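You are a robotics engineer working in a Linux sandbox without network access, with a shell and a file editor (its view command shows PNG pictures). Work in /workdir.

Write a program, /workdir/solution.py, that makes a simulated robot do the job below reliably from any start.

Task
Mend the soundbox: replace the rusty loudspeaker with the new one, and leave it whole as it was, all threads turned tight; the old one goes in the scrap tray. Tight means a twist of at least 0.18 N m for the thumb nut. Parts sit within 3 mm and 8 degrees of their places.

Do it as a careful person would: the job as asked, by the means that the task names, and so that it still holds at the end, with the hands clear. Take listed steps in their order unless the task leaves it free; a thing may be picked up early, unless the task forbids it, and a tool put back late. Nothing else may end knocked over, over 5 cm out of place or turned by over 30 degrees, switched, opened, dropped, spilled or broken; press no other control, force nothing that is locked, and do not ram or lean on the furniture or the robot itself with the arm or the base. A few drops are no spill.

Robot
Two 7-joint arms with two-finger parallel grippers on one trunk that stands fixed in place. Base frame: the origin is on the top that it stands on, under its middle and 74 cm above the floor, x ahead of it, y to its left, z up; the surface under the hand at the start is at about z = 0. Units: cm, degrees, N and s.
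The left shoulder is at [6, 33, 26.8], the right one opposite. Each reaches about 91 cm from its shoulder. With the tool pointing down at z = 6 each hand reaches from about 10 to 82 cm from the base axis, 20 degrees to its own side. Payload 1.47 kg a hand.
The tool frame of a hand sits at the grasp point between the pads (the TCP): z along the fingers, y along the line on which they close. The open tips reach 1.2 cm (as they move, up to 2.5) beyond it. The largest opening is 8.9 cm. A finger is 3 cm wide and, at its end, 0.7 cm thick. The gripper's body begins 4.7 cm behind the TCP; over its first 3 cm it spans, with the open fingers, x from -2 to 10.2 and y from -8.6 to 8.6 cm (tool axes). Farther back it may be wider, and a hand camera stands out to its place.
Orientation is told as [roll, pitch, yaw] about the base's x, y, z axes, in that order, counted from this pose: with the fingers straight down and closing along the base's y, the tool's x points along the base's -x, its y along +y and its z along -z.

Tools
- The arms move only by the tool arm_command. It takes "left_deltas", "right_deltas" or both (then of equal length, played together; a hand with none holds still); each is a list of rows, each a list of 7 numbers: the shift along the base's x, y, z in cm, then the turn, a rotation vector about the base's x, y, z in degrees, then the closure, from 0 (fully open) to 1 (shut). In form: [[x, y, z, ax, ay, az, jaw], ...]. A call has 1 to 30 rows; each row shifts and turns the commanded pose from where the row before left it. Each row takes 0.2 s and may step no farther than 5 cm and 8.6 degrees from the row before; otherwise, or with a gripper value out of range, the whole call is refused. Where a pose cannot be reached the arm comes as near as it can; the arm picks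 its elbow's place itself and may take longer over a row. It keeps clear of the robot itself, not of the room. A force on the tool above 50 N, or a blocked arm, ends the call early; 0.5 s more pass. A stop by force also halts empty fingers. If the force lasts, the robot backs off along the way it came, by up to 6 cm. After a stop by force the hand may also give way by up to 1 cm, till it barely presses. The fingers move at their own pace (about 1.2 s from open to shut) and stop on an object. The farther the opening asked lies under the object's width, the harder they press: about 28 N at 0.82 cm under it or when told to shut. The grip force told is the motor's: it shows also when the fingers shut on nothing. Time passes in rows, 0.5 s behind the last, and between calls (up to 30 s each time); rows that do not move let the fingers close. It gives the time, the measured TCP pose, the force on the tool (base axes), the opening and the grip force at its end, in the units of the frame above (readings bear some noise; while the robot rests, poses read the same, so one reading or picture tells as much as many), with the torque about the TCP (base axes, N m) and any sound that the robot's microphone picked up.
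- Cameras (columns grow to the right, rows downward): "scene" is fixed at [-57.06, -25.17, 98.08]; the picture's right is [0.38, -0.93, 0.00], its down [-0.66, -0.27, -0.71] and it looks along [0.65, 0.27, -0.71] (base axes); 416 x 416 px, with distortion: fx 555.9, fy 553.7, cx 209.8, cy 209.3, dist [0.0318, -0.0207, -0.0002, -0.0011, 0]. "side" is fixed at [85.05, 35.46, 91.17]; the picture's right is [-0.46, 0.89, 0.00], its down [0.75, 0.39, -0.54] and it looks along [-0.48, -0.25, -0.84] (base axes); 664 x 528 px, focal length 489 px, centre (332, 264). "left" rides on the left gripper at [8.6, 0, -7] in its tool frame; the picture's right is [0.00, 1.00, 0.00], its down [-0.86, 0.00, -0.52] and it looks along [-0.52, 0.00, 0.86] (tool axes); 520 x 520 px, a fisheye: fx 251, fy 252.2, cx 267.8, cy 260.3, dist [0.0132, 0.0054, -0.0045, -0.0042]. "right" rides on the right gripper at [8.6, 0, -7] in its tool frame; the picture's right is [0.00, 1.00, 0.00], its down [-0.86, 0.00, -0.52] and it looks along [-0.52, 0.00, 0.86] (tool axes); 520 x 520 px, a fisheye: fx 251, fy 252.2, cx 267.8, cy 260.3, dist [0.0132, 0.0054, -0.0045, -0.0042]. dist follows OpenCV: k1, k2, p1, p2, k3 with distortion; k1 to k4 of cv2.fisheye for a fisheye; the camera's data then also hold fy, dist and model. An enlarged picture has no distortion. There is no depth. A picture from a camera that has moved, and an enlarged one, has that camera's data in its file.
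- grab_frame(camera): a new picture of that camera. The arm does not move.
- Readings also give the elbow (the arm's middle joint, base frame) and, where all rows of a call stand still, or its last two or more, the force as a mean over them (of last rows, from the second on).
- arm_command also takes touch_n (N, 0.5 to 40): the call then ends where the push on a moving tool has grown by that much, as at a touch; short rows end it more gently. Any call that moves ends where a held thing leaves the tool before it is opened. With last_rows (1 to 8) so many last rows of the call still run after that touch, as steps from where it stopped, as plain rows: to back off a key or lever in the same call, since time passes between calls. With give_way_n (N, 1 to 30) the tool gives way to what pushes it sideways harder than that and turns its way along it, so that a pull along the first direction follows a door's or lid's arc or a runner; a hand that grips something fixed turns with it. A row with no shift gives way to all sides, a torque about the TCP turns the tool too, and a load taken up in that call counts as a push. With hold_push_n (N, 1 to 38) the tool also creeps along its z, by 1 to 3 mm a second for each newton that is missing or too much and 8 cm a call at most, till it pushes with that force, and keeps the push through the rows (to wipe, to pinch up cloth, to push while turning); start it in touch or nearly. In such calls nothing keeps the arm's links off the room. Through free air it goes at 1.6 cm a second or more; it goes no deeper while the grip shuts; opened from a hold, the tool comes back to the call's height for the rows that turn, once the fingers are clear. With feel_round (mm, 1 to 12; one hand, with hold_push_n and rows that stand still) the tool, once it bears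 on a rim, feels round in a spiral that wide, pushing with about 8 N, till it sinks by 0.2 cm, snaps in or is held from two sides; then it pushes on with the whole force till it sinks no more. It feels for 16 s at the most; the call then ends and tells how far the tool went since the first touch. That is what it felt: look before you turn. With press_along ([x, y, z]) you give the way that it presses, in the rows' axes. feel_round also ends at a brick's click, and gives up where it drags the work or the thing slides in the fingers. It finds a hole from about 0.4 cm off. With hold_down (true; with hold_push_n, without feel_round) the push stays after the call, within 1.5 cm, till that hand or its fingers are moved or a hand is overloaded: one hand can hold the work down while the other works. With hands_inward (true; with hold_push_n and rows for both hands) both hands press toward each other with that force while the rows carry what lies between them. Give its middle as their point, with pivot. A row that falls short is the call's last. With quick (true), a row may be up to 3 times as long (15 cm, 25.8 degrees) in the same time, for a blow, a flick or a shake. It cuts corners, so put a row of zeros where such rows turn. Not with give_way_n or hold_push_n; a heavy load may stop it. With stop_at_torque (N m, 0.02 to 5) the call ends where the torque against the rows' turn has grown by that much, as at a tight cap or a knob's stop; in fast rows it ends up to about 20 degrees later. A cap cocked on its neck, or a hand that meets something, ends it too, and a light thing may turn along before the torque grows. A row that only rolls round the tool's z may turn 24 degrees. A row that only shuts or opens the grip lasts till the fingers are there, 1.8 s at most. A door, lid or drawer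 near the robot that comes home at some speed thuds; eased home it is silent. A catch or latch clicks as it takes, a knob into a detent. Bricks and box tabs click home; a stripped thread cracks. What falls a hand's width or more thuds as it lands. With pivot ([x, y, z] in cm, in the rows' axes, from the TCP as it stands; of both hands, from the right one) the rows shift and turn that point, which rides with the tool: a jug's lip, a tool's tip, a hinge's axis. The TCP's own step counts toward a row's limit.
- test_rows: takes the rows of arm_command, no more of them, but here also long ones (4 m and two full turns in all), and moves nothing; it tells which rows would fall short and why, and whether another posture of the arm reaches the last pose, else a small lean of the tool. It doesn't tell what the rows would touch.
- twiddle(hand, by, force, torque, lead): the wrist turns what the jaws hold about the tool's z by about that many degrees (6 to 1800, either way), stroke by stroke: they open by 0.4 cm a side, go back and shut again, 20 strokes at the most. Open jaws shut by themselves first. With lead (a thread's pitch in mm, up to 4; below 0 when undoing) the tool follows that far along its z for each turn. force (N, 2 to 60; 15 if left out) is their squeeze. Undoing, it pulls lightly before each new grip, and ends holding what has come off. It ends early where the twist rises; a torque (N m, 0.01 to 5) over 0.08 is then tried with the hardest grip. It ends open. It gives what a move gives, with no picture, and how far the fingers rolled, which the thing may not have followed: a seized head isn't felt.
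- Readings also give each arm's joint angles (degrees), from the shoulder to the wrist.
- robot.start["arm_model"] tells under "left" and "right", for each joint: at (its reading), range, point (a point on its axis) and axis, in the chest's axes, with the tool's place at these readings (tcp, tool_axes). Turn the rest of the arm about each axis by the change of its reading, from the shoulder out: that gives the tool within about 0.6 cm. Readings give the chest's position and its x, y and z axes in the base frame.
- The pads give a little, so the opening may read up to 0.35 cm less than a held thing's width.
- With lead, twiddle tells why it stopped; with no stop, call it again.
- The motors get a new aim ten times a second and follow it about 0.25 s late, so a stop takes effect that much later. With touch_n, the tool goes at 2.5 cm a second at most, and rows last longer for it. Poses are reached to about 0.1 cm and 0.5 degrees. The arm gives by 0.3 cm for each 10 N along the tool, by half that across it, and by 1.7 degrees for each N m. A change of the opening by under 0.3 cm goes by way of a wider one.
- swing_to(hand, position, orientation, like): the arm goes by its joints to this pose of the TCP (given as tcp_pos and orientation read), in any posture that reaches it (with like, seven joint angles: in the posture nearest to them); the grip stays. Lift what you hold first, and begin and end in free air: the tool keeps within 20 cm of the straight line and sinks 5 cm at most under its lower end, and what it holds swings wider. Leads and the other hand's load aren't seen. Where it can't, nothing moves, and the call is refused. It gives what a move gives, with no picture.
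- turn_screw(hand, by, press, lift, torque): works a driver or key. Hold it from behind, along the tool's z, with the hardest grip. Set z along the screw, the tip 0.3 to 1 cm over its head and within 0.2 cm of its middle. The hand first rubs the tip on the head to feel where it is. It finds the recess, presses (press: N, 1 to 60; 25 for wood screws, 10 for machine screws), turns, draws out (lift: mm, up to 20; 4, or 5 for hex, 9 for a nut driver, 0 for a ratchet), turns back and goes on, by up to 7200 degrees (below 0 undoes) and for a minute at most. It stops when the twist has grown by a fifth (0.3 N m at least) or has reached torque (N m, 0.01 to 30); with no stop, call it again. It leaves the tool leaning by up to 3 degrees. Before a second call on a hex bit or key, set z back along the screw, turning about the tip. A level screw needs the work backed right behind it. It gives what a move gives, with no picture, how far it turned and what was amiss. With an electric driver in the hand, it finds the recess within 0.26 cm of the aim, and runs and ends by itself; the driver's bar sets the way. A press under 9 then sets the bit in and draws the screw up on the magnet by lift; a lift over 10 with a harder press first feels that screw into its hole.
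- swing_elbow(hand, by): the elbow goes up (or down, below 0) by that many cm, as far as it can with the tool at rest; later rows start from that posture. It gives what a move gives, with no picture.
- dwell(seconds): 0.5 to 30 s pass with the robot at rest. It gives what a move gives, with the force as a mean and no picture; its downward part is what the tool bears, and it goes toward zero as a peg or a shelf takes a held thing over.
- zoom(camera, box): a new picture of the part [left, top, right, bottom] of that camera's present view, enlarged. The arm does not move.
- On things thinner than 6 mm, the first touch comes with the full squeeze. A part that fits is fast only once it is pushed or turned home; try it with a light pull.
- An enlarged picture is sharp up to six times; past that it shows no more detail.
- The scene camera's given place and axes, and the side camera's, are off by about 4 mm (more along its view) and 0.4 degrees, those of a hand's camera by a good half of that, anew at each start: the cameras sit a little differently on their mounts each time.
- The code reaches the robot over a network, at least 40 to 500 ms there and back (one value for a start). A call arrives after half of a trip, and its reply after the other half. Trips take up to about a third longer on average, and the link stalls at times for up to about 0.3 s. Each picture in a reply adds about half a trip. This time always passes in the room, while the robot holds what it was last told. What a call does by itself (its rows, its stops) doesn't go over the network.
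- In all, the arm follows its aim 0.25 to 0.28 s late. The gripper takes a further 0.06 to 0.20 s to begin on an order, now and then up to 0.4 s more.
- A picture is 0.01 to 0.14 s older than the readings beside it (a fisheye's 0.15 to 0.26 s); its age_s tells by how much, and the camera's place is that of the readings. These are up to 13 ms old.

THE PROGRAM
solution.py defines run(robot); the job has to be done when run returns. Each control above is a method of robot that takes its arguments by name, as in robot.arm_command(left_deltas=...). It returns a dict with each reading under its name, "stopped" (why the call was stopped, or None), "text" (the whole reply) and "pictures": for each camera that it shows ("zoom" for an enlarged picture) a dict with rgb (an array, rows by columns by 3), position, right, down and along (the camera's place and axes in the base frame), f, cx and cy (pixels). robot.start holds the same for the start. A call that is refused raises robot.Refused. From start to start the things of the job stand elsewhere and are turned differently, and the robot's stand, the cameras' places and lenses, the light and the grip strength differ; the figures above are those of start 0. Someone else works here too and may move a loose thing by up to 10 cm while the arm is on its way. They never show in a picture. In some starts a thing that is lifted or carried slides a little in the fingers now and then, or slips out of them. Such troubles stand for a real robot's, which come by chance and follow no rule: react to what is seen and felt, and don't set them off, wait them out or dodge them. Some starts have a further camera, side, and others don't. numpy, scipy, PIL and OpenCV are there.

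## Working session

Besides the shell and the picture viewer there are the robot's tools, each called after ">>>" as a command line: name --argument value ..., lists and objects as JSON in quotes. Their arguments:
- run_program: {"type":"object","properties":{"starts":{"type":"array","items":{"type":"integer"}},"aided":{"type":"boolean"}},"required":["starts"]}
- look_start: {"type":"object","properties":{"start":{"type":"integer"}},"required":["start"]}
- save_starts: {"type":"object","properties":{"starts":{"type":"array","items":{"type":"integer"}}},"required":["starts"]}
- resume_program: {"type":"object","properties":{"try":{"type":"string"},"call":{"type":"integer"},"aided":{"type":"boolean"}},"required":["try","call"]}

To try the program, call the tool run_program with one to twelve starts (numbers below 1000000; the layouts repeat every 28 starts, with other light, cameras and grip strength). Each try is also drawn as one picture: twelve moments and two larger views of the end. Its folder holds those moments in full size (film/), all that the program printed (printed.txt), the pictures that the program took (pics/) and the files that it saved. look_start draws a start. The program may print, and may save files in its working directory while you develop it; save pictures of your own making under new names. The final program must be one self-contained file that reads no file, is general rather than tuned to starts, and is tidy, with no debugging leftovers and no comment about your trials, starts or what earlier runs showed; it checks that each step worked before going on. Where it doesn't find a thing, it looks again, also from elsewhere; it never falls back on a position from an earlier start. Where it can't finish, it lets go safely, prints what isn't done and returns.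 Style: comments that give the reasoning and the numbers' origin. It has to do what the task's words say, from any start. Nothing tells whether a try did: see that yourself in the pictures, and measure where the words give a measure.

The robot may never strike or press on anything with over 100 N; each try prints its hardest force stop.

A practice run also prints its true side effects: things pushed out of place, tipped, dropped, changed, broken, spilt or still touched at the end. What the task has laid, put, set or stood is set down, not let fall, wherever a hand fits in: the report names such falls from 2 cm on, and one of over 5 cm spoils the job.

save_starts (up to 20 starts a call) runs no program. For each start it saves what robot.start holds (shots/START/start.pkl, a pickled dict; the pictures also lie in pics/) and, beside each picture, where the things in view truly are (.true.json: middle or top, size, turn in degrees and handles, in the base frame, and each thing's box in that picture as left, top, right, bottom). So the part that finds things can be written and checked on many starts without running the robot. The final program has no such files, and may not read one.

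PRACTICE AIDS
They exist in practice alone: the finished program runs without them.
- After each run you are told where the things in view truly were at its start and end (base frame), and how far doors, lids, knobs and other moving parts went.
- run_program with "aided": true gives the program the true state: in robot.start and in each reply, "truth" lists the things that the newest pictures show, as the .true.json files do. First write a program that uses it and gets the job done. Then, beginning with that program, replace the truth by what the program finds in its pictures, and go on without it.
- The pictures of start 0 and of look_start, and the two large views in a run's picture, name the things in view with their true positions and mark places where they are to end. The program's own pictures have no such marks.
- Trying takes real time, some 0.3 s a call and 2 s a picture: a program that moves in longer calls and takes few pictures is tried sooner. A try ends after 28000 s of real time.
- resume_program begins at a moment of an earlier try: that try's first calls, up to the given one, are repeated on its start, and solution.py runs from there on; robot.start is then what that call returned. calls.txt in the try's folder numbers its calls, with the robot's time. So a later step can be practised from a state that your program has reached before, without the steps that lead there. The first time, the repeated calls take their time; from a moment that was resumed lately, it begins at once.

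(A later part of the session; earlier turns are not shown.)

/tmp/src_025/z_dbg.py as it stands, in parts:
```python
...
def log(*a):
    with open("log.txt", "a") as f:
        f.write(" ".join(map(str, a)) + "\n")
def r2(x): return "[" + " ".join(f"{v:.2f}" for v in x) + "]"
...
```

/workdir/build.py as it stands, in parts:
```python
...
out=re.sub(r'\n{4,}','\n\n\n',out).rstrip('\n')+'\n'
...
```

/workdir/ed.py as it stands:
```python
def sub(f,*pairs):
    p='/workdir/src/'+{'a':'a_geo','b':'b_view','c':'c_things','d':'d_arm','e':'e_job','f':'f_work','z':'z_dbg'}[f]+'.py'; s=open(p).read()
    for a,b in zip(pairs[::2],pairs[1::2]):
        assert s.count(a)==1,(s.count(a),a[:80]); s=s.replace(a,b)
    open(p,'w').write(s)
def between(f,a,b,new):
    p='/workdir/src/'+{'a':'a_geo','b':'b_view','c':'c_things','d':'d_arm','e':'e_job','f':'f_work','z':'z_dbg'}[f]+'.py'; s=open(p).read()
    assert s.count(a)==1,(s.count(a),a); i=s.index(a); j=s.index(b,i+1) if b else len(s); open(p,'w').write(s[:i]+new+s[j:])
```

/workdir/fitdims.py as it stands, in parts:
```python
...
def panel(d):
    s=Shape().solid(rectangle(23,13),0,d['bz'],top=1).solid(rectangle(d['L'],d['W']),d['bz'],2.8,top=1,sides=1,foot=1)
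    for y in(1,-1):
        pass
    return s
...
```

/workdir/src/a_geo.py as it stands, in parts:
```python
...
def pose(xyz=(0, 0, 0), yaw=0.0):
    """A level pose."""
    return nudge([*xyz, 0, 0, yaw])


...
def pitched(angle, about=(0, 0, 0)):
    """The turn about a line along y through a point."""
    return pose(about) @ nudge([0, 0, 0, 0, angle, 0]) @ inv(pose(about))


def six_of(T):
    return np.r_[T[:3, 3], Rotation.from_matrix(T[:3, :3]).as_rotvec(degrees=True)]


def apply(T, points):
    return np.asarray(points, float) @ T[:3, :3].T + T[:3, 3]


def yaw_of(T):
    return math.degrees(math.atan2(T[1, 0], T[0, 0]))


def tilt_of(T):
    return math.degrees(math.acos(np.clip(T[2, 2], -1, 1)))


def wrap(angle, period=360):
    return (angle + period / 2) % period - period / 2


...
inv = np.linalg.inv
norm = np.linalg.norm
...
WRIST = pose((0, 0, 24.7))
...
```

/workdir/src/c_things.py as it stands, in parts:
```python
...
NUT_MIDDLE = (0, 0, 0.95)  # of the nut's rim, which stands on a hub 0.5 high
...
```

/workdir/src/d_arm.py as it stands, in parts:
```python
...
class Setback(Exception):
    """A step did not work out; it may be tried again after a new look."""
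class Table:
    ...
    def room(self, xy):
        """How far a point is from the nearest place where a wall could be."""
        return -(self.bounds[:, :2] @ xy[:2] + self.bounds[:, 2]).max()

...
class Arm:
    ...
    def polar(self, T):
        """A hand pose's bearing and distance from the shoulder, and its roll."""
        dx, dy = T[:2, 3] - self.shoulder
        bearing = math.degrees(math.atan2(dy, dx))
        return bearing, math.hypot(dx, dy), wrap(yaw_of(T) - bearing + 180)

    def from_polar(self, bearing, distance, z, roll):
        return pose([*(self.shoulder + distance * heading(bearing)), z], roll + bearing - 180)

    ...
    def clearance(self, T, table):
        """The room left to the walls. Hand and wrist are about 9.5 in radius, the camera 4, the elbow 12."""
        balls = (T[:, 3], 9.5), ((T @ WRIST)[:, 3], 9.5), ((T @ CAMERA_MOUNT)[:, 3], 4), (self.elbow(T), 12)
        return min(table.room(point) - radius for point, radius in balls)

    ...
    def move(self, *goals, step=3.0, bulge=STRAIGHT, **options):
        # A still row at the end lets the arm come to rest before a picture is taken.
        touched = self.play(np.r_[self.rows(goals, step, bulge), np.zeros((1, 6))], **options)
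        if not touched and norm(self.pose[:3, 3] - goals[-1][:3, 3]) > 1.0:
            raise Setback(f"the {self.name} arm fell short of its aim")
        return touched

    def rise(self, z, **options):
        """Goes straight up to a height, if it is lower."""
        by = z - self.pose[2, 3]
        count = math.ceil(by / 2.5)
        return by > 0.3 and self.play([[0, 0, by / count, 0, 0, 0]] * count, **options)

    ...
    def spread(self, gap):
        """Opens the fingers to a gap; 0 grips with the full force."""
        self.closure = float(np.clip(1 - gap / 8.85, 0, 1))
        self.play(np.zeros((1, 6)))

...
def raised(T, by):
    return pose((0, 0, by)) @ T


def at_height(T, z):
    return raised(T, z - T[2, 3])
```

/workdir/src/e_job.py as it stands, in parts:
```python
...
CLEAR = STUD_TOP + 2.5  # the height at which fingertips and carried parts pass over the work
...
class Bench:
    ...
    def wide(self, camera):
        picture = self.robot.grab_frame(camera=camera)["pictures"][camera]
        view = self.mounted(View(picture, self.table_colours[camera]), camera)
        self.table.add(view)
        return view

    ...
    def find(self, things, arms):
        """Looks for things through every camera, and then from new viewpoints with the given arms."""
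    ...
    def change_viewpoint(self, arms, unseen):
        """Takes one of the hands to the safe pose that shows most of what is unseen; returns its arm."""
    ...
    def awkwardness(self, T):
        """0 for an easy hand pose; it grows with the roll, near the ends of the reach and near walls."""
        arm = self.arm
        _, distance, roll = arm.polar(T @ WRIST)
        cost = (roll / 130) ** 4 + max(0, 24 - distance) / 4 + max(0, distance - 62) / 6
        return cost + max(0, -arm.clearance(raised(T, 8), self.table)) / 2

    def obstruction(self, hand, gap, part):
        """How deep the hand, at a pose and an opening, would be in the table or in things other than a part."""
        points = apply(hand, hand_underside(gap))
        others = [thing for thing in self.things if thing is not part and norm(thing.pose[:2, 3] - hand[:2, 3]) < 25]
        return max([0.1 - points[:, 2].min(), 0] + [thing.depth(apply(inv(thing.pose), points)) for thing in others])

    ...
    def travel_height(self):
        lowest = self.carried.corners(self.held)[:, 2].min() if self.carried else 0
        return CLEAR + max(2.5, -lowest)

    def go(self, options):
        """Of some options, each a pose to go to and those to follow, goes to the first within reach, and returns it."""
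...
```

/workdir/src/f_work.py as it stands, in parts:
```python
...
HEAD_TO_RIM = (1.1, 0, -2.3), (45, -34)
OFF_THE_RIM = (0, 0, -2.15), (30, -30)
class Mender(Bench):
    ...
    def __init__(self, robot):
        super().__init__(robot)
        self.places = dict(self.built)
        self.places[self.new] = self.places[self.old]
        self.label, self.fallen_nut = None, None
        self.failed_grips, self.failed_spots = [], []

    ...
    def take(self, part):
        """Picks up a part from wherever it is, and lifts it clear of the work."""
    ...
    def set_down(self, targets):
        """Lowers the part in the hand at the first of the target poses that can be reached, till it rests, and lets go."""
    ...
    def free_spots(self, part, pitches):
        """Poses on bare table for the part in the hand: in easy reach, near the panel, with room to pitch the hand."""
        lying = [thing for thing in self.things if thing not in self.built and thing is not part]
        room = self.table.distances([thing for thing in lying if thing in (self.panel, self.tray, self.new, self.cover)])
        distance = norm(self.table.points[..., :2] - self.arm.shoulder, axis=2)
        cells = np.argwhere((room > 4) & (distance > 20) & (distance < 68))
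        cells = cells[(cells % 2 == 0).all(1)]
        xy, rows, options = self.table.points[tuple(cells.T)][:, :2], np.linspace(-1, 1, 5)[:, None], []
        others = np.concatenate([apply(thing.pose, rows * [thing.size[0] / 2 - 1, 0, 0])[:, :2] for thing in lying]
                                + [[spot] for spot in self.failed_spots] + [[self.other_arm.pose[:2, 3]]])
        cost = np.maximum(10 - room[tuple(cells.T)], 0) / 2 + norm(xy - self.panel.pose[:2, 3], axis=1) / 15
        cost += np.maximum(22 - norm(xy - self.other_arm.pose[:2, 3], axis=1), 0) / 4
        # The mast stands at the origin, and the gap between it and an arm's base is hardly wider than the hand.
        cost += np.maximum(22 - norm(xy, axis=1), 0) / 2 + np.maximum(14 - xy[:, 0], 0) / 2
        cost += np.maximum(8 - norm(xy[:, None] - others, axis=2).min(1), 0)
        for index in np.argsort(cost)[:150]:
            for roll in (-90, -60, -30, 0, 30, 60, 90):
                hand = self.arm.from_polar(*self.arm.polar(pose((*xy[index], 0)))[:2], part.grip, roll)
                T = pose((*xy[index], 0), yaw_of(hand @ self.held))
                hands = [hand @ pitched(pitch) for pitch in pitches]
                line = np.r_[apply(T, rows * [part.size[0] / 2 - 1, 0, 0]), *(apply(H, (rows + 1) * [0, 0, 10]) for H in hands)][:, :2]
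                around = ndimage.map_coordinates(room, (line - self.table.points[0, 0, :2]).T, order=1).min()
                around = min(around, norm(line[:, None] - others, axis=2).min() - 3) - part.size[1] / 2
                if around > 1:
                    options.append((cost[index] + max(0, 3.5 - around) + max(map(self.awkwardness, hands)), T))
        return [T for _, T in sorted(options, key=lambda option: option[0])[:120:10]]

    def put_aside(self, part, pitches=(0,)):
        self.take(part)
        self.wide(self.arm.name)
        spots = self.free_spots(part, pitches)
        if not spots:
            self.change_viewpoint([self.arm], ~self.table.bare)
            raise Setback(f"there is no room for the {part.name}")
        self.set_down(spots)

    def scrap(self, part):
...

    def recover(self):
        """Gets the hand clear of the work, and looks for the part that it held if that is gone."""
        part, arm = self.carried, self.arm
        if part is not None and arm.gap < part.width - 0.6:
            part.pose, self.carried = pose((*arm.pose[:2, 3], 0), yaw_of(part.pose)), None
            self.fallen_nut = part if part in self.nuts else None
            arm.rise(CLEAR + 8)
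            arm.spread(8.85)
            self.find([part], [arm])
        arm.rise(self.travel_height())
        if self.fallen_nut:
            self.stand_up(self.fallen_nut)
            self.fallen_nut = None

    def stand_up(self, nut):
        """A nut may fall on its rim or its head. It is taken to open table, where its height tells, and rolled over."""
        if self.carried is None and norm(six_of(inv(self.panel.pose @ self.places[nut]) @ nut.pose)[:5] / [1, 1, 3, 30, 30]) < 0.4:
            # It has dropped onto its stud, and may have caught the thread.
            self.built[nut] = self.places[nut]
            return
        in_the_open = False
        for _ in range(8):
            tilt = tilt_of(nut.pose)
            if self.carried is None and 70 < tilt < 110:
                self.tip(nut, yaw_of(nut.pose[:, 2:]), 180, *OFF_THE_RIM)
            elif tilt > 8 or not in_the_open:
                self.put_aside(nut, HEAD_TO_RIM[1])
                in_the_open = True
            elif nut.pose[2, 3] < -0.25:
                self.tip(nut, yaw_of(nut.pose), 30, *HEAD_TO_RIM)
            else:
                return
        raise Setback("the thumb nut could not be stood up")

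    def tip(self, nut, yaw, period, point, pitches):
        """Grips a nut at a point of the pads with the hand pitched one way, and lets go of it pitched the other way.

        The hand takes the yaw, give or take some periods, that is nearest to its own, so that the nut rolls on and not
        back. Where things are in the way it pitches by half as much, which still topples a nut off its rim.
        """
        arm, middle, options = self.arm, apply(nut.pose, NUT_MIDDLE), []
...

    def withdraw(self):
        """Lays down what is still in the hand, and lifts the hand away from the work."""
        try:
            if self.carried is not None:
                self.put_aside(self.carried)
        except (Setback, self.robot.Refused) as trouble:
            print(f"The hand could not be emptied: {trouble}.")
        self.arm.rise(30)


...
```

```bash
cd /workdir; cat src/b_view.py src/z_dbg.py build.py run_nut.py run_drop.py summ.py ed.py
```

```text
# ---------------------------------------------------------------------------------------------------------------------
# Pictures, and fitting shapes to them
# ---------------------------------------------------------------------------------------------------------------------

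# Ranges of log(red / green), log(blue / green) and log(green), each counted from the table's in the same camera, which
# takes out that camera's cast and brightness.
COLOURS = {
    "table": (-0.06, 0.04, -0.055, 0.045, -0.9, 0.8),
    "brown": (0.17, 0.45, -0.19, 0.06, -1.5, -0.1),
    "black": (-0.05, 0.2, -0.2, 0.25, -4, -0.35),
    "steel": (0.03, 0.13, 0.02, 0.16, -0.5, 1.2),
    "brass": (-0.05, 0.55, -4, -0.33, -1.6, 1.2),
    "glare": (-0.05, 0.25, -0.4, 0.16, 0.4, 2),
    "rust": (0.42, 1.3, -0.8, -0.12, -2.2, 0.2),
    "red": (0.55, 2.5, -0.2, 0.25, -2.2, 0.4),
    "tan": (0.14, 0.34, -0.36, -0.12, -0.6, 0.6),
}


class View:
    """A picture with its camera. screens are the (shape, pose) pairs known to stand in it, such as the own fingers."""

    def __init__(self, picture, table_colour=None):
        self.rgb = np.asarray(picture["rgb"], np.float32)
        self.camera = np.eye(4)
        self.camera[:3] = np.array([picture[k] for k in ("right", "down", "along", "position")]).T
        self.camera[:3, :3] = Rotation.from_matrix(self.camera[:3, :3]).as_matrix()
        self.focal = np.array([picture["f"], picture.get("fy", picture["f"])])
        self.centre = np.array([picture["cx"], picture["cy"]]) - 0.5
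        self.fisheye = picture.get("model") == "fisheye"
        self.dist = np.asarray(picture.get("dist", np.zeros(5)), float)
        self.screens = []
        light = np.log(cv2.GaussianBlur(self.rgb, (0, 0), 1) + 6)
        self.tints = np.dstack([light[..., 0] - light[..., 1], light[..., 2] - light[..., 1], light[..., 1]])
        self.table_colour = self.find_table_colour() if table_colour is None else table_colour

    def find_table_colour(self):
        """The table is the greenest of the large surfaces: of the common tints, that with the least red."""
        tints = self.tints[::9, ::9].reshape(-1, 3)
        tints = tints[(tints[:, 2] > np.log(60)) & (tints[:, 2] < np.log(245))]
        alike = (norm(tints[::4, None, :2] - tints[:, :2], axis=2) < 0.025).mean(1)
        common = tints[::4][alike >= min(0.06, alike.max())]
        colour = common[common[:, 0].argmin()]
        for _ in range(4):
            colour = np.median(tints[norm(tints[:, :2] - colour[:2], axis=1) < 0.03], axis=0)
        return colour

    def shows(self, colours, points):
        """1 at the points where the picture has one of the colours, 0 at those where it hasn't."""
        tints = self.at(self.project(points), self.tints) - self.table_colour
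        return np.any([((tints > COLOURS[c][::2]) & (tints < COLOURS[c][1::2])).all(-1) for c in colours.split()], 0)

    @property
    def eye(self):
        return self.camera[:3, 3]

    def project(self, points, camera=None, limit=1.08):
        """The pixels of points in the base frame; far outside the picture beyond the lens's field (limit, radians)."""
        local = apply(inv(self.camera if camera is None else camera), points)
        off_axis = norm(local[..., :2], axis=-1) + 1e-9
        angle = np.arctan2(off_axis, local[..., 2])
        if self.fisheye:
            radius = angle * np.polyval([*self.dist[::-1], 1], angle ** 2)
        else:
            radius = np.tan(np.minimum(angle, 1.1))
            radius = radius * np.polyval([self.dist[4], self.dist[1], self.dist[0], 1], np.minimum(radius, 0.7) ** 2)
        radius = np.where(angle < limit, radius, 9)
        return local[..., :2] * (radius / off_axis)[..., None] * self.focal + self.centre

    def inside(self, pixels, margin=2):
        return ((pixels >= margin) & (pixels < np.array(self.rgb.shape[1::-1]) - margin)).all(-1)

    def at(self, pixels, image=None):
        """The picture's values (or those of an image of its size) at pixels in an array of any shape."""
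        image = self.rgb if image is None else image
        count = pixels.size // 2
        padded = np.zeros((count // 1024 + 1, 1024, 2), np.float32)
        padded.reshape(-1, 2)[:count] = pixels.reshape(-1, 2)
        values = cv2.remap(image, padded, None, cv2.INTER_LINEAR, borderMode=cv2.BORDER_REPLICATE)
        return values.reshape(-1, *image.shape[2:])[:count].reshape(*pixels.shape[:-1], *image.shape[2:])

    def sees(self, points, screens=()):
        seen = self.inside(self.project(points))
        for shape, T in [*self.screens, *screens]:
            seen[seen] = ~shape.hides(apply(inv(T), self.eye), apply(inv(T), points[seen]))
        return seen

    def scale(self, point):
        """Pixels to the cm at a point."""
        return self.focal[0] / norm(point - self.eye)


class Edges:
    """The points on a shape's edges that a view should show, and where the picture really has an edge near each."""

    def __init__(self, view, shape, T, screens=(), spacing=4.0):
        found = shape.samples(apply(inv(T), view.eye), spacing / view.scale(T[:3, 3]))
        seen = view.sees(apply(T, found[0]), [(shape, T), *screens])
        self.view = view
        self.points, along, self.weight, self.shade = (values[seen] for values in found)
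        self.pixels = view.project(apply(T, self.points))
        tangent = view.project(apply(T, self.points + 0.02 * along)) - self.pixels
        self.tangent = tangent / (norm(tangent, axis=1)[:, None] + 1e-9)
        self.normal = self.tangent[:, ::-1] * [-1, 1]

    def strength(self, steps):
        """The size of colour steps; where it is known how the colour changes across an edge, only that part counts."""
        shade = self.shade[:, None] / (norm(self.shade, axis=1)[:, None, None] + 1e-9)
        return np.where(shade.any(2), (steps * shade).sum(2), norm(steps, axis=2))

    def match(self, reach):
        """Takes for each point the colour step across its edge, within reach pixels, that is both strong and near."""
        steps = np.arange(-reach - 2, reach + 2.01, 0.5)
        grid = (self.pixels[:, None, None] + steps[:, None, None] * self.normal[:, None, None]
                + np.arange(-2, 3)[:, None] * self.tangent[:, None, None])
        patch = self.view.at(grid)
        profile = patch.mean(2)
        slope = (profile[:, 3:] - profile[:, :-3]) / 1.5
        offsets = (steps[3:] + steps[:-3]) / 2
        strength = self.strength(-slope).clip(0)
        # An edge that runs another way changes the picture along ours as well.
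        askew = abs(self.strength(patch[:, :, 4] - patch[:, :, 0])) / 4
        askew = (askew[:, 2:-1] + askew[:, 1:-2]) / 2
        left, middle, right = strength[:, :-2], strength[:, 1:-1], strength[:, 2:]
        peak = (middle > left) & (middle >= right) & (middle > 1.5 + 2 * askew[:, 1:-1])
        merit = peak * np.sqrt(middle) * np.exp(-(offsets[1:-1] / reach) ** 2)
        rows, best = np.arange(len(merit)), merit.argmax(1)
        left, middle, right = left[rows, best], middle[rows, best], right[rows, best]
        self.offset = offsets[1:-1][best] + 0.25 * (right - left) / (2 * middle - left - right + 1e-6)
        self.matched = merit[rows, best] > 0
        self.trust = self.weight * self.matched * np.minimum(middle / 8, 1)
        self.target = self.pixels + self.offset[:, None] * self.normal
        return self

    def misfit(self, T, camera=None):
        return ((self.view.project(apply(T, self.points), camera) - self.target) * self.normal).sum(1)


def fit(views, shape, T, freedom, screens=(), reaches=(8, 5, 3, 2, 2), spacing=4):
    """Moves a shape from the pose T till its edges lie on those of the pictures.

    freedom says how far the pose may be off (x, y, z in cm and three turns in degrees, own axes; 0 locks). Returns the
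    pose and the share of the edges that the pictures bear out.
    """
    freedom, change = np.asarray(freedom, float), np.zeros(6)
    for reach in reaches:
        seen = [Edges(view, shape, T @ nudge(change * freedom), screens, spacing) for view in views]
        seen = [edges.match(reach) for edges in seen if len(edges.points) >= 10]
        if not seen:
            return T, 0.0

        def misfit(change):
            return np.concatenate([edges.misfit(T @ nudge(change * freedom)) for edges in seen])

        base = misfit(change)
        slopes = np.array([(misfit(change + 0.001 * unit) - base) / 0.001 for unit in np.eye(6)]).T
        # Neighbouring points err alike, so that ten of them count as one measurement good to a pixel.
        trust, step = np.concatenate([edges.trust for edges in seen]) / 10, np.zeros(6)
        for width in (reach, reach / 2, reach / 3, reach / 4):
            weight = trust / (1 + ((base + slopes @ step) / width) ** 2) ** 2
            step = -np.linalg.solve(slopes.T * weight @ slopes + np.eye(6), slopes.T * weight @ base + change)
        change = change + step
    # An edge fits if it is within a pixel, plus 0.1 mm for what the shape leaves out.
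    good = np.concatenate([edges.matched for edges in seen]) & (abs(base + slopes @ step) < 1 + 0.01 * views[0].scale(T[:3, 3]))
    # Both directions count alike, or a long thing that is off along its length would pass on its long sides alone.
    normal, weight = (np.concatenate([getattr(edges, name) for edges in seen]) for name in ("normal", "weight"))
    borne_out, expected = (np.linalg.det(normal.T * w @ normal + k * np.eye(2)) for w, k in ((weight * good, 0.5), (weight, 1)))
    return T @ nudge(change * freedom), math.sqrt(borne_out / expected)

#DBGFILE
import json
LOG = []
def log(*a):
    with open("log.txt", "a") as f:
        f.write(" ".join(map(str, a)) + "\n")
def r2(x): return "[" + " ".join(f"{v:.2f}" for v in x) + "]"
def log_call(arm, control, arguments, reply):
    n = arm.name
    extra = {k: v for k, v in arguments.items() if k in ("touch_n", "by", "torque", "feel_round")}
    known = ("stops so far", "stopped", "time", "left", "right", "chest", "head")
    more = [x[:160] for x in reply["text"].split("\n") if not x.startswith(known)]
    log(f"{reply['time']:.0f}", n[0], control[:3], len(arguments.get(n + "_deltas", [])), extra or "", r2(reply[n + "_tcp_pos"]), reply[n + "_orientation"], "F", reply[n + "_wrist_force"],
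        "gap", reply[n + "_finger_gap"], "j", round(reply[n + "_joint angles"][2]), round(reply[n + "_joint angles"][6]), (reply["stopped"] or "")[:110], more or "")
def log_test(arm, goals, reply):
    if "every row is in reach" not in reply["text"]:
        log("   cannot", arm.name, r2(goals[-1][:3, 3]), round(arm.polar(goals[-1])[2]), reply["text"][:200].replace("\n", " "))
COUNT = [0]
def log_fit(bench, view, thing, T, edges, colours=0, tag=""):
    COUNT[0] += 1
    log("   fit", COUNT[0], tag, thing.name, r2(T[:3, 3]), f"yaw {yaw_of(T):.1f} tilt {tilt_of(T):.1f} edges {edges:.2f} col {colours:.2f}")
    im = np.ascontiguousarray(view.rgb[:, :, ::-1]).astype("u1")
    e = Edges(view, thing, T, bench.screens(thing, T))
    if len(e.points):
        e.match(2)
        for p, m, o in zip(e.pixels, e.matched, e.offset):
            cv2.circle(im, (int(p[0] * 8), int(p[1] * 8)), 6, (0, 255, 0) if m and abs(o) < 1.2 else (255, 0, 255), -1, cv2.LINE_AA, 3)
    cv2.putText(im, f"{COUNT[0]} {tag} {thing.name} {edges:.2f} {colours:.2f}", (5, 40), 0, .7, (0, 255, 255), 2)
    cv2.imwrite(f"fit{COUNT[0]:03d}.jpg", im)
    import pickle
    keep = {k: v for k, v in view.__dict__.items() if k not in ("rgb", "tints", "screens")}
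    pickle.dump((keep, cv2.imencode(".png", view.rgb.astype("u1"))[1], thing.name, T, bench.arm.gap, bench.held, bench.panel.pose, [(p.name, q) for p, q in bench.built.items()], bench.carried and bench.carried.name), open(f"fit{COUNT[0]:03d}.pkl", "wb"))
import sys,glob,re
final='final' in sys.argv; out=''
for f in sorted(glob.glob('/workdir/src/*.py')):
    s=open(f).read()
    if s.startswith('#DBGFILE') and final: continue
    out+=s.rstrip('\n')+'\n\n\n'
if final: out=''.join(l for l in out.splitlines(True) if '#DBG' not in l)
for a in sys.argv[1:]:
    if a.endswith('.py'): out+=open(a).read()
out=re.sub(r'\n{4,}','\n\n\n',out).rstrip('\n')+'\n'
open('/workdir/solution.py','w').write(out); compile(out,'solution.py','exec'); print(len(out.splitlines()),'lines')

# ---- practice only: drops a nut from a pitched hand, to exercise stand_up
import random
def tr(m, tag):
    th = [t for c in (m.arm.name, "scene") for t in m.robot.grab_frame(camera=c)["truth"] if t["name"] == "thumb nut"]
    th = sorted(th, key=lambda t: norm(np.array(t["centre"][:2]) - m.nuts[0].pose[:2, 3]))[:1]
    T = m.nuts[0].pose
    log("TRUTH", tag, [(t["centre"], t["tilt"]) for t in th], "seen", r2(apply(T, NUT_MIDDLE)), round(tilt_of(T)))
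_tip, _su = Mender.tip, Mender.stand_up
def tip(self, *a):
    _tip(self, *a); tr(self, "tipped")
def su(self, *a):
    tr(self, "found"); _su(self, *a); tr(self, "stood")
Mender.tip, Mender.stand_up = tip, su
def run(robot):
    m = Mender(robot); m.begin(); nut = m.nuts[0]; arm = m.arm
    random.seed(int(abs(robot.start["left_tcp_pos"][0]) * 1000))
    def retry(f):
        for attempt in range(5):
            try:
                if attempt: m.recover()
                f(); return True
            except (Setback, robot.Refused) as e:
                log("SETBACK", e)
    def drop():
        m.take(nut)
        for p in (random.uniform(45, 62), 45, 35):
            if arm.can([at_height(arm.pose @ pitched(p), 7)]): break
        arm.move(at_height(arm.pose @ pitched(p), random.uniform(7, 13)), step=2)
        arm.spread(6); robot.dwell(seconds=1); log("DROPPED", round(p))
        arm.move(pose([*arm.pose[:2, 3], 15], yaw_of(arm.pose))); arm.spread(0)
    retry(lambda: m.put_aside(nut, (45, -34)))
    for k in range(4):
        if not (retry(drop) and retry(m.recover)): print("FAILED"); return

# ---- practice only: opens the fingers at a random moment of a carry, to exercise the recovery
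import random
_play, _run, B = Arm.play, run, []
_init = Mender.__init__
def init(self, robot):
    _init(self, robot); B.append(self); random.seed(int(abs(robot.start["left_tcp_pos"][0]) * 1000) + SEED)
Mender.__init__ = init
def play(self, rows, **options):
    b, rows = B[0] if B else None, np.asarray(rows, float)
    if b and b.carried is not None and self is b.arm and abs(rows).max() > 0.05 and RATE.get(b.carried.name.split()[-1], 0) * len(rows) > random.random():
        k = random.randrange(min(len(rows), 26)); part = b.carried
        if part.corners(self.pose @ b.held)[:, 2].min() + rows[:k, 2].sum() > 3:
            r = np.c_[rows, np.full(len(rows), self.closure)][:k + 4]; r[k:, 6] = 0.3
            if len(r) < k + 4: r = np.r_[r, [[0, 0, 0, 0, 0, 0, 0.3]] * (k + 4 - len(r))]
            z = (self.pose @ b.held)[2, 3] + rows[:k, 2].sum()
            self.call("arm_command", **{self.name + "_deltas": r.tolist()}, **options)
            self.robot.dwell(seconds=1)
            th = [t for c in ("scene", self.name) for t in self.robot.grab_frame(camera=c)["truth"] if t["name"] == part.name]
            th = sorted(th, key=lambda t: norm(np.array(t["centre"][:2]) - self.pose[:2, 3]))[:1]
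            log("DROP", part.name.split()[-1], f"from {z:.0f} v {norm(rows[k, :2]) * 5:.0f} panel", r2(six_of(inv(b.panel.pose) @ self.pose)[:2]), [(t["centre"], t["tilt"]) for t in th])
            _play(self, [[0, 0, 2.5, 0, 0, 0]] * 1); self.closure = 1; _play(self, np.zeros((1, 6)))
            raise Setback("injected")
    return _play(self, rows, **options)
Arm.play = play
SEED = 0
RATE = dict(nut=0.008, cover=0.008, strap=0.008, loudspeaker=0.008)
import sys,glob,re,numpy as np
for d in sorted(glob.glob(f'runs/{sys.argv[1]}_*'),key=lambda d:int(d.split('start')[1])):
    L=open(d+'/log.txt').read().split('\n'); step='';prev=None;slides=[];low=[];aims=[];jam=0;rolled=[];tot=0;fails=0;j3=0;j7=0;F=0
    for l in L:
        if l.startswith('STEP'): step=l[5:9]+l.split()[-1]; prev=None
        m=re.match(r'\s+held \[(.*)\]',l)
        if m:
            h=np.array(m[1].split(),float)
            if prev is not None and np.linalg.norm(h[:3]-prev[:3])>.12: slides.append(step+str((h-prev)[[0,2,3,4]].round(1).tolist()).replace(' ',''))
            prev=h
        m=re.match(r'\s+fit (\d+) (held)? ?(.*?) \[.*edges (\S+) col (\S+)',l)
        if m and step[:4]!='find':
            e,c=float(m[4]),float(m[5])
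            if e<.62 or (not m[2] and c<.6): fails+=1
            if (.55<e<.7 or (e>.62 and not m[2] and c<.66)): low.append(f"{m[1]}{'H' if m[2] else ''}{m[3].split()[-1][:3]}:{e:.2f}/{c:.2f}")
        if 'AIM' in l: aims.append(l.split()[2][0]+('x' if 'True' in l else ''))
        if 'too hard' in l: jam+=1
        m=re.search(r"'by': 1800.*rolled: (\S+)'",l)
        if m:
            tot+=float(m[1])
            if 'rose to' in l: rolled.append(int(tot)); tot=0
        m=re.search(r' F \[(.*?)\].* j (\S+) (\S+)',l)
        if m:
            F=max(F,np.linalg.norm(np.array(m[1].split(','),float))); j3=max(j3,abs(int(m[2])))
            if 'twi' not in l: j7=max(j7,abs(int(m[3])))
    print(d[5:],'miss',''.join(a[0] for a in aims if 'x' in a),'jam',jam,'rolled',rolled,'badfits',fails,'j3',j3,'j7',j7,f'F{F:.0f}','cannot',sum('cannot' in l for l in L),'slides',*slides,'low',*low[:7])
def sub(f,*pairs):
    p='/workdir/src/'+{'a':'a_geo','b':'b_view','c':'c_things','d':'d_arm','e':'e_job','f':'f_work','z':'z_dbg'}[f]+'.py'; s=open(p).read()
    for a,b in zip(pairs[::2],pairs[1::2]):
        assert s.count(a)==1,(s.count(a),a[:80]); s=s.replace(a,b)
    open(p,'w').write(s)
def between(f,a,b,new):
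    p='/workdir/src/'+{'a':'a_geo','b':'b_view','c':'c_things','d':'d_arm','e':'e_job','f':'f_work','z':'z_dbg'}[f]+'.py'; s=open(p).read()
    assert s.count(a)==1,(s.count(a),a); i=s.index(a); j=s.index(b,i+1) if b else len(s); open(p,'w').write(s[:i]+new+s[j:])
```

```bash
cd /workdir; for s in 0 5 20 23; do echo == $s; grep -A7 "TIP" runs/028_start$s/log.txt | grep -v "fit\|cannot" | cut -c1-150 | awk '/TIP/{n++} n<=2' | head -18; done; ls shots | tr '\n' ' '
```

```text
== 0
   TIP [42.70 40.63 0.85] (30, -30)
428 l arm 21 {'touch_n': 4} [42.84 39.62 3.85] [0.0, 29.9, -82.2] F [0.3, 0.4, 0.0] gap 4.0 j -62 121  
430 l arm 13 {'touch_n': 2.5} [42.83 39.62 3.63] [0.1, 29.9, -82.2] F [0.0, -0.1, 0.6] gap 4.0 j -62 120 stopped in row 5 (left hand): the force on th
431 l arm 2  [42.86 39.61 3.84] [0.0, 29.9, -82.2] F [0.7, 0.5, 0.3] gap 4.0 j -62 121  
433 l arm 1  [42.86 39.61 3.85] [0.0, 29.9, -82.2] F [0.2, -0.5, -0.3] gap 2.41 j -62 121  
436 l arm 11  [42.59 41.77 5.71] [0.3, -29.8, -82.4] F [-0.1, -0.5, -0.1] gap 2.41 j -54 33  
441 l arm 25 {'touch_n': 2.5} [42.55 41.78 3.25] [0.2, -29.8, -82.4] F [0.3, 0.3, 0.0] gap 2.41 j -51 28 stopped in row 19 (left hand): the force on t
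442 l arm 1  [42.56 41.78 3.25] [-0.3, -29.9, -82.1] F [-0.3, 0.0, -0.7] gap 4.02 j -51 28  
--
   TIP [34.04 38.01 0.42] (45, -34)
501 l arm 21 {'touch_n': 4} [33.71 37.29 3.73] [-0.3, 44.8, -117.6] F [0.1, 0.4, -0.2] gap 4.0 j 4 155  
504 l arm 11 {'touch_n': 2.5} [33.60 37.33 2.88] [-0.3, 45.2, -117.5] F [-0.7, 0.9, -0.3] gap 4.0 j 4 158  
505 l arm 1  [33.60 37.33 2.89] [-0.3, 45.2, -117.5] F [0.4, -0.6, 0.9] gap 2.41 j 4 158  
509 l arm 13  [35.09 40.03 4.66] [-0.1, -33.6, -117.3] F [0.2, -0.2, -1.2] gap 2.41 j -55 10  
512 l arm 24 {'touch_n': 2.5} [35.09 39.99 2.94] [0.3, -33.9, -117.5] F [0.1, -0.2, -0.4] gap 2.41 j -53 6 stopped in row 14 (left hand): the force on
514 l arm 1  [35.09 39.99 2.93] [0.3, -33.9, -117.5] F [0.1, -0.4, -0.5] gap 4.07 j -53 6  
516 l arm 8  [34.02 38.01 13.46] [-0.2, -0.1, -117.1] F [-0.6, 0.8, -0.3] gap 4.07 j -31 70  
--
== 5
   TIP [29.81 49.82 0.33] (45, -34)
344 l arm 21 {'touch_n': 4} [29.92 49.02 3.75] [0.0, 44.9, -82.2] F [0.3, 0.0, 0.3] gap 3.97 j 87 142  
347 l arm 12 {'touch_n': 2.5} [29.94 49.00 2.77] [0.0, 44.9, -82.7] F [0.9, 0.0, 0.1] gap 3.97 j 93 144 stopped in row 12 (left hand): the force on th
348 l arm 2  [29.92 48.98 2.95] [-0.1, 44.9, -82.7] F [-0.4, -0.6, -0.5] gap 3.97 j 92 143  
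349 l arm 1  [29.93 48.97 2.96] [-0.1, 44.9, -82.7] F [1.0, -1.0, 1.3] gap 2.62 j 92 143  
352 l arm 13  [29.42 51.84 4.67] [0.1, -30.3, -82.6] F [-1.4, -0.5, -0.8] gap 0.0 j -8 25 stopped in row 13 (left hand): the held thing left the tool;
SETBACK the left arm was stopped: stopped in row 13 (left hand): the held thing left the tool; the commanded pose is now the measured one
354 l arm 4  [29.39 51.76 14.04] [0.1, -30.0, -82.7] F [-0.1, 0.5, -0.2] gap 0.0 j -10 33  
--
   TIP [30.12 49.98 0.47] (45, -34)
432 l arm 21 {'touch_n': 4} [30.27 49.10 3.83] [-0.2, 45.1, -84.0] F [-0.1, 0.2, 0.1] gap 4.06 j 88 137  
435 l arm 11 {'touch_n': 2.5} [30.11 49.10 2.84] [0.5, 45.1, -83.1] F [-0.4, 0.4, 0.6] gap 4.06 j 93 140  
436 l arm 1  [30.11 49.11 2.84] [0.5, 45.1, -83.1] F [0.4, 0.4, 0.6] gap 2.6 j 93 140  
440 l arm 14  [29.90 52.25 4.85] [0.1, -34.3, -84.1] F [0.2, -0.5, -0.3] gap 2.6 j -6 22  
443 l arm 25 {'touch_n': 2.5} [29.91 52.26 2.92] [0.1, -34.2, -84.1] F [-0.6, -0.1, 0.6] gap 2.6 j -5 21 stopped in row 15 (left hand): the force on t
445 l arm 1  [29.91 52.26 2.91] [0.1, -34.2, -84.1] F [-0.7, 0.0, -0.7] gap 4.0 j -5 21  
447 l arm 8  [30.00 49.96 13.48] [0.3, 0.1, -83.4] F [0.5, 0.2, 0.4] gap 4.0 j 8 57  
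--
== 20
   TIP [39.98 -44.00 0.46] (45, -34)
349 r arm 21 {'touch_n': 4} [39.74 -43.05 4.07] [-0.2, 45.1, 108.2] F [0.2, -0.7, 0.6] gap 4.03 j -9 151  
353 r arm 14 {'touch_n': 2.5} [39.73 -43.25 2.77] [-0.1, 45.1, 108.3] F [-0.8, 0.2, 0.6] gap 4.03 j -9 154 stopped in row 14 (right hand): the force o
354 r arm 2  [39.72 -43.24 2.87] [-0.1, 45.1, 108.3] F [-0.3, -0.4, 0.4] gap 4.03 j -9 154  
355 r arm 1  [39.72 -43.24 2.86] [-0.1, 45.1, 108.3] F [-0.4, 0.7, 0.4] gap 2.42 j -9 154  
359 r arm 14  [40.74 -46.05 4.86] [-0.2, -34.1, 108.5] F [0.5, 0.0, -1.4] gap 2.42 j -26 17  
363 r arm 26 {'touch_n': 2.5} [40.66 -46.14 2.95] [0.3, -33.9, 108.3] F [-0.1, -0.2, -0.4] gap 2.42 j -25 16 stopped in row 16 (right hand): the force
364 r arm 1  [40.72 -46.06 2.93] [0.4, -33.9, 108.3] F [0.3, -0.4, -1.1] gap 4.03 j -25 16  
--
   TIP [40.03 -44.38 1.16] (30, -30)
380 r arm 20 {'touch_n': 4} [39.65 -43.45 3.97] [0.4, 30.1, 106.8] F [0.0, -0.1, -0.1] gap 4.04 j 6 130  
383 r arm 11 {'touch_n': 2.5} [39.77 -43.35 3.06] [-0.1, 29.8, 107.1] F [-0.3, -0.4, 0.6] gap 4.04 j 5 133  
384 r arm 1  [39.77 -43.35 3.06] [-0.1, 29.9, 107.1] F [0.7, 0.8, 0.2] gap 2.4 j 5 133  
387 r arm 11  [40.41 -45.30 6.05] [0.0, -30.1, 106.6] F [0.2, 0.5, -0.2] gap 2.4 j -11 25  
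392 r arm 25 {'touch_n': 2.5} [40.34 -45.42 3.07] [0.0, -30.0, 106.6] F [0.0, -0.1, -0.4] gap 2.4 j -10 22 stopped in row 22 (right hand): the force o
393 r arm 1  [40.34 -45.41 3.07] [0.0, -30.0, 106.6] F [-0.2, -0.1, -0.3] gap 3.97 j -10 22  
396 r arm 8  [40.19 -44.30 13.68] [0.1, -0.1, 106.6] F [-0.1, 0.7, 0.0] gap 3.97 j -4 56  
--
== 23
   TIP [34.00 26.00 0.51] (45, -34)
590 l arm 20 {'touch_n': 4} [33.92 26.00 4.16] [0.0, 22.6, -137.2] F [-0.4, -0.4, -0.7] gap 4.04 j 84 173  
593 l arm 13 {'touch_n': 2.5} [34.13 26.09 3.08] [0.0, 22.6, -137.2] F [0.0, 0.6, 0.7] gap 4.04 j 86 172  
595 l arm 1  [34.13 26.09 3.09] [0.0, 22.6, -137.2] F [-0.1, -0.6, 0.8] gap 2.47 j 86 172  
597 l arm 8  [35.25 27.27 5.47] [0.0, -17.4, -137.3] F [-0.3, -0.3, 0.1] gap 2.47 j 100 159  
601 l arm 25 {'touch_n': 2.5} [35.20 27.20 3.07] [0.0, -16.8, -137.3] F [-0.1, 0.3, 1.2] gap 2.47 j 103 158 stopped in row 17 (left hand): the force o
602 l arm 1  [35.21 27.20 3.07] [0.0, -16.8, -137.3] F [0.0, 0.4, -0.1] gap 3.99 j 103 158  
604 l arm 6  [34.00 25.97 13.44] [0.1, -0.2, -137.2] F [0.2, 0.8, 0.4] gap 3.99 j 75 168  
--
   TIP [33.72 25.82 0.50] (45, -34)
619 l arm 21 {'touch_n': 4} [33.85 25.94 3.97] [0.1, 22.7, -143.5] F [0.3, 0.2, -0.7] gap 4.0 j 84 163  
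622 l arm 11 {'touch_n': 2.5} [33.92 25.94 3.09] [0.1, 22.3, -143.1] F [0.9, -0.7, 0.9] gap 4.0 j 86 162  
624 l arm 1  [33.88 25.99 3.08] [-0.5, 22.3, -143.2] F [-0.3, -0.2, 0.3] gap 2.52 j 86 163  
626 l arm 8  [35.14 26.82 5.37] [0.5, -17.0, -143.2] F [-0.6, 0.3, -0.5] gap 2.52 j 100 155  
630 l arm 25 {'touch_n': 2.5} [35.05 26.81 3.05] [0.1, -16.9, -143.4] F [0.0, 0.2, 1.7] gap 2.52 j 104 154 stopped in row 18 (left hand): the force on
632 l arm 1  [35.05 26.81 3.05] [0.1, -16.9, -143.4] F [-0.8, -0.7, -0.7] gap 4.03 j 104 154  
634 l arm 6  [33.66 25.79 13.56] [-0.2, 0.2, -143.2] F [0.1, -0.7, -0.9] gap 4.03 j 75 163  
--
0 1 10 11 12 13 14 15 16 17 18 19 2 20 21 22 23 24 25 26 27 3 4 5 6 7 8 9 
```

```bash
cd /workdir; cat > /tmp/e1.py <<'EOF'
from ed import *
sub('f', '''        self.label, self.fallen_nut = None, None
''', '''        self.label = None
        self.lost = None  # a part that has slipped out of the fingers, till it is fit to be picked up again
        self.rolling = None  # how the nut in the fingers is being rolled over
''',
'''        distance = norm(self.table.points[..., :2] - self.arm.shoulder, axis=2)
        cells = np.argwhere((room > 4) & (distance > 20) & (distance < 68))
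''', '''        wrist = norm(self.table.points[..., :2] - self.arm.shoulder, axis=2)[..., None] - WRIST[2, 3] * np.sin(np.radians(pitches))
        cells = np.argwhere((room > 4) & (wrist.min(2) > 20) & (wrist.max(2) < 68))
''',
'''            for roll in (-90, -60, -30, 0, 30, 60, 90):
''', '''            # Only at a roll of 0 does the hand pitch in the arm's own plane; at others the elbow would swing out.
            for roll in [0] if any(pitches) else range(-90, 91, 30):
''',
'''                if around > 1:
''', '''                if around > 1 and all(self.arm.clearance(H, self.table) > 0 for H in hands if tilt_of(H) > 1):
''',
'''        return [T for _, T in sorted(options, key=lambda option: option[0])[:120:10]]

    def put_aside(self, part, pitches=(0,)):
        self.take(part)
        self.wide(self.arm.name)
        spots = self.free_spots(part, pitches)
        if not spots:
            self.change_viewpoint([self.arm], ~self.table.bare)
            raise Setback(f"there is no room for the {part.name}")
        self.set_down(spots)
''', '''        if not options:
            self.change_viewpoint([self.arm], ~self.table.bare)
            raise Setback(f"there is no room for the {part.name}")
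        return [T for _, T in sorted(options, key=lambda option: option[0])[:120:math.ceil(min(len(options), 120) / 12)]]

    def put_aside(self, part, pitches=(0,)):
        self.take(part)
        self.set_down(self.free_spots(part, pitches))
''',
'''        lying = [thing for thing in self.things if thing not in self.built and thing is not part]
''', '''        self.wide(self.arm.name)
        lying = [thing for thing in self.things if thing not in self.built and thing is not part]
''')
between('f', '    def recover(self):', '    def withdraw(self):', '''    def recover(self):
        """Gets the hand clear of the work, and looks for the part that it held if that is gone."""
        part, arm = self.carried, self.arm
        if part is not None and arm.gap < part.width - 0.6:
            part.pose = pose((*arm.pose[:2, 3], 0), yaw_of(part.pose))
            self.lost, self.carried, self.rolling = part, None, None
        arm.rise(self.travel_height())
        if self.lost and not self.carried:
            self.look_down_for(self.lost)
        if self.lost in self.nuts:
            self.stand_up(self.lost)
        self.lost = None

    def look_down_for(self, part):
        arm = self.arm
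        arm.rise(CLEAR + 8)
        arm.move(pose(arm.pose[:3, 3], yaw_of(arm.pose)))
        arm.spread(8.85)
        self.find([part], [arm])

    def stand_up(self, nut):
        """A nut may fall on its rim or its head. It is taken to open table, where its height tells, and rolled over."""
        if not self.carried and norm(six_of(inv(self.panel.pose @ self.places[nut]) @ nut.pose)[:5] / [1, 1, 3, 30, 30]) < 0.4:
            # It has dropped onto its stud, and may have caught the thread.
            self.built[nut] = self.places[nut]
            return
        in_the_open = False
        for _ in range(12):
            tilt = tilt_of(nut.pose)
            if self.rolling:
                self.tip_out(nut)
            elif not self.carried and 70 < tilt < 110:
                self.grip_pitched(nut, yaw_of(nut.pose[:, 2:]), 180, OFF_THE_RIM, (1, 0.5, 0))
            elif self.carried or tilt > 8 or not in_the_open:
                self.put_aside(nut, HEAD_TO_RIM[1])
                in_the_open = True
            elif nut.pose[2, 3] < -0.25:
                self.grip_pitched(nut, yaw_of(nut.pose), 30, HEAD_TO_RIM, (1,))
            else:
                return
        raise Setback("the thumb nut could not be stood up")

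    def grip_pitched(self, nut, yaw, period, rolling, shares):
        """Picks a nut up for rolling it over, with the hand pitched by the largest share for which there is room.

        The hand takes the yaw, give or take some periods, that is nearest to its own, so that the nut rolls on and not
        back. Even from a level grip, the pitch on letting go still topples a nut off its rim.
        """
        arm, (point, (pitch, _)), options = self.arm, rolling, []
        for turn, share in product(yaw + np.arange(0, 360, period), shares):
            grip = pose(apply(nut.pose, NUT_MIDDLE), turn) @ pitched(share * pitch) @ inv(pose(point))
            if not share or abs(arm.polar(pose(grip[:3, 3], turn))[2]) < 25 and arm.clearance(grip, self.table) > 0:
                cost = self.awkwardness(grip) + 8 * self.obstruction(raised(grip, 0.7), nut.width + 1.4, nut)
                options.append((cost + abs(wrap(turn - yaw_of(arm.pose))) / 30 + 8 * (1 - share), grip))
        options.sort(key=lambda option: option[0])
        _, grip = self.go([(at_height(grip, CLEAR + 2), grip) for _, grip in options[:4]])
        arm.spread(nut.width + 1.4)
        log("   TIP", r2(apply(nut.pose, NUT_MIDDLE)), pitch, round(tilt_of(grip)))  #DBG
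        if arm.move(raised(grip, 1), step=0.5, touch_n=4) or arm.move(grip, step=0.1, touch_n=2.5):
            arm.move(raised(arm.pose, 0.2))
        arm.spread(0)
        if abs(arm.gap - nut.width) > 0.4:
            arm.spread(nut.width + 1.4)
            raise Setback("the fingers missed the thumb nut")
        self.carried, self.held, self.rolling = nut, inv(arm.pose) @ nut.pose, rolling
        arm.rise(self.travel_height())

    def tip_out(self, nut):
        """Sets the nut down on open table with the hand pitched the other way."""
        arm, (point, pitches) = self.arm, self.rolling
        levels = [arm.from_polar(*arm.polar(T)[:2], nut.width / 2, 0) for T in self.free_spots(nut, pitches)]
        hands = [(level @ inv(pose(point)), level @ pitched(pitches[1]) @ inv(pose(point))) for level in levels]
        _, hand = self.go([(at_height(level, self.travel_height()), hand) for level, hand in hands])
        arm.move(at_height(hand, arm.pose[2, 3]))
        if not arm.move(raised(hand, 1), step=0.5, touch_n=4):
            arm.move(raised(hand, -0.8), step=0.15, touch_n=2.5)
        nut.pose, self.carried, self.rolling = pose([*apply(hand, point)[:2], 0]), None, None
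        arm.spread(nut.width + 1.4)
        self.look_down_for(nut)

''')
sub('f', '''        try:
            if self.carried is not None:
                self.put_aside(self.carried)
''', '''        try:
            if self.rolling:
                self.tip_out(self.carried)
            elif self.carried:
                self.put_aside(self.carried)
''')
EOF
python3 - <<'EOF'
import sys; sys.path.insert(0,'/workdir'); exec(open('/tmp/e1.py').read())
EOF
python3 build.py; cat dev.py | head -40; ls runs | tr '\n' ' ' | cut -c1-1500; ls runs/025_start48 | grep -v fit | head -20;  ls runs/025_start48/pics | head
```

```text
1526 lines
import sys,glob,json,numpy as np,cv2
def lib(*names):
    g={'PIXEL_SHIFT':0.0}
    for f in sorted(glob.glob('/workdir/src/*.py')):
        if not names or f.split('/')[-1][0] in names: exec(compile(open(f).read(),f,'exec'),g)
    return g
def load(f):
    f=glob.glob(f)[0] if '*' in f else f
    p=json.load(open(f[:-4]+'.json')); p['rgb']=cv2.imread(f)[:,:,::-1].copy(); return p
def draw(g,view,items,k=2,crop=None,match=False):
    im=cv2.resize(view.rgb[:,:,::-1].astype('u1'),None,fx=k,fy=k,interpolation=cv2.INTER_CUBIC)
    for it in items:
        shape,T=it[:2]; scr=[(s,t) for s,t,*_ in items if s is not shape]
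        e=g['Edges'](view,shape,T,scr)
        if not len(e.points): continue
        e.match(2)
        for p,m,o in zip(e.pixels,e.matched,e.offset):
            q=(p+.5)*k-.5; cv2.circle(im,(int(q[0]*8),int(q[1]*8)),8,(0,255,0) if m and abs(o)<1.2 else (255,0,255),-1,cv2.LINE_AA,3)
    return im
def sheet(ims,cols,size=None,out='/workdir/v/a.png'):
    if size: ims=[cv2.resize(i,None,fx=size/max(i.shape[:2]),fy=size/max(i.shape[:2]),interpolation=cv2.INTER_AREA) for i in ims]
    h=max(i.shape[0] for i in ims);w=max(i.shape[1] for i in ims)
    ims=[np.pad(i,((0,h-i.shape[0]),(0,w-i.shape[1]),(0,0))) for i in ims]
    while len(ims)%cols: ims.append(np.zeros_like(ims[0]))
    cv2.imwrite(out,np.vstack([np.hstack(ims[i:i+cols]) for i in range(0,len(ims),cols)]))
003_start0 004_start0 005_start0 006_start0 007_start0 008_start0 009_start0 010_start0 011_start10 011_start11 011_start12 011_start18 011_start20 011_start3 012_start10 012_start11 012_start12 012_start14 012_start16 012_start18 012_start20 012_start3 012_start5 012_start8 013_start0 013_start12 013_start9 014_start0 014_start10 014_start12 014_start17 014_start20 014_start5 015_start0 015_start12 015_start5 016_start0 016_start1 016_start12 016_start5 017_start10 017_start11 017_start13 017_start14 017_start15 017_start2 017_start3 017_start4 017_start6 017_start7 017_start8 017_start9 018_start6 019_start6 020_start6 021_start6 022_start6 023_start16 023_start17 023_start18 023_start19 023_start20 023_start21 023_start22 023_start23 024_start19 024_start20 024_start21 025_start44 025_start45 025_start46 025_start47 025_start48 025_start49 025_start50 025_start51 025_start52 025_start53 025_start54 025_start55 026_start48 027_start0 027_start20 027_start23 027_start5 028_start0 028_start20 028_start23 028_start5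 
calls.txt
film
film.png
log.txt
pics
printed.txt
solution.py
000_left.json
000_left.png
000_right.json
000_right.png
000_scene.json
000_scene.png
000_side.json
000_side.png
006_left.json
006_left.png
```

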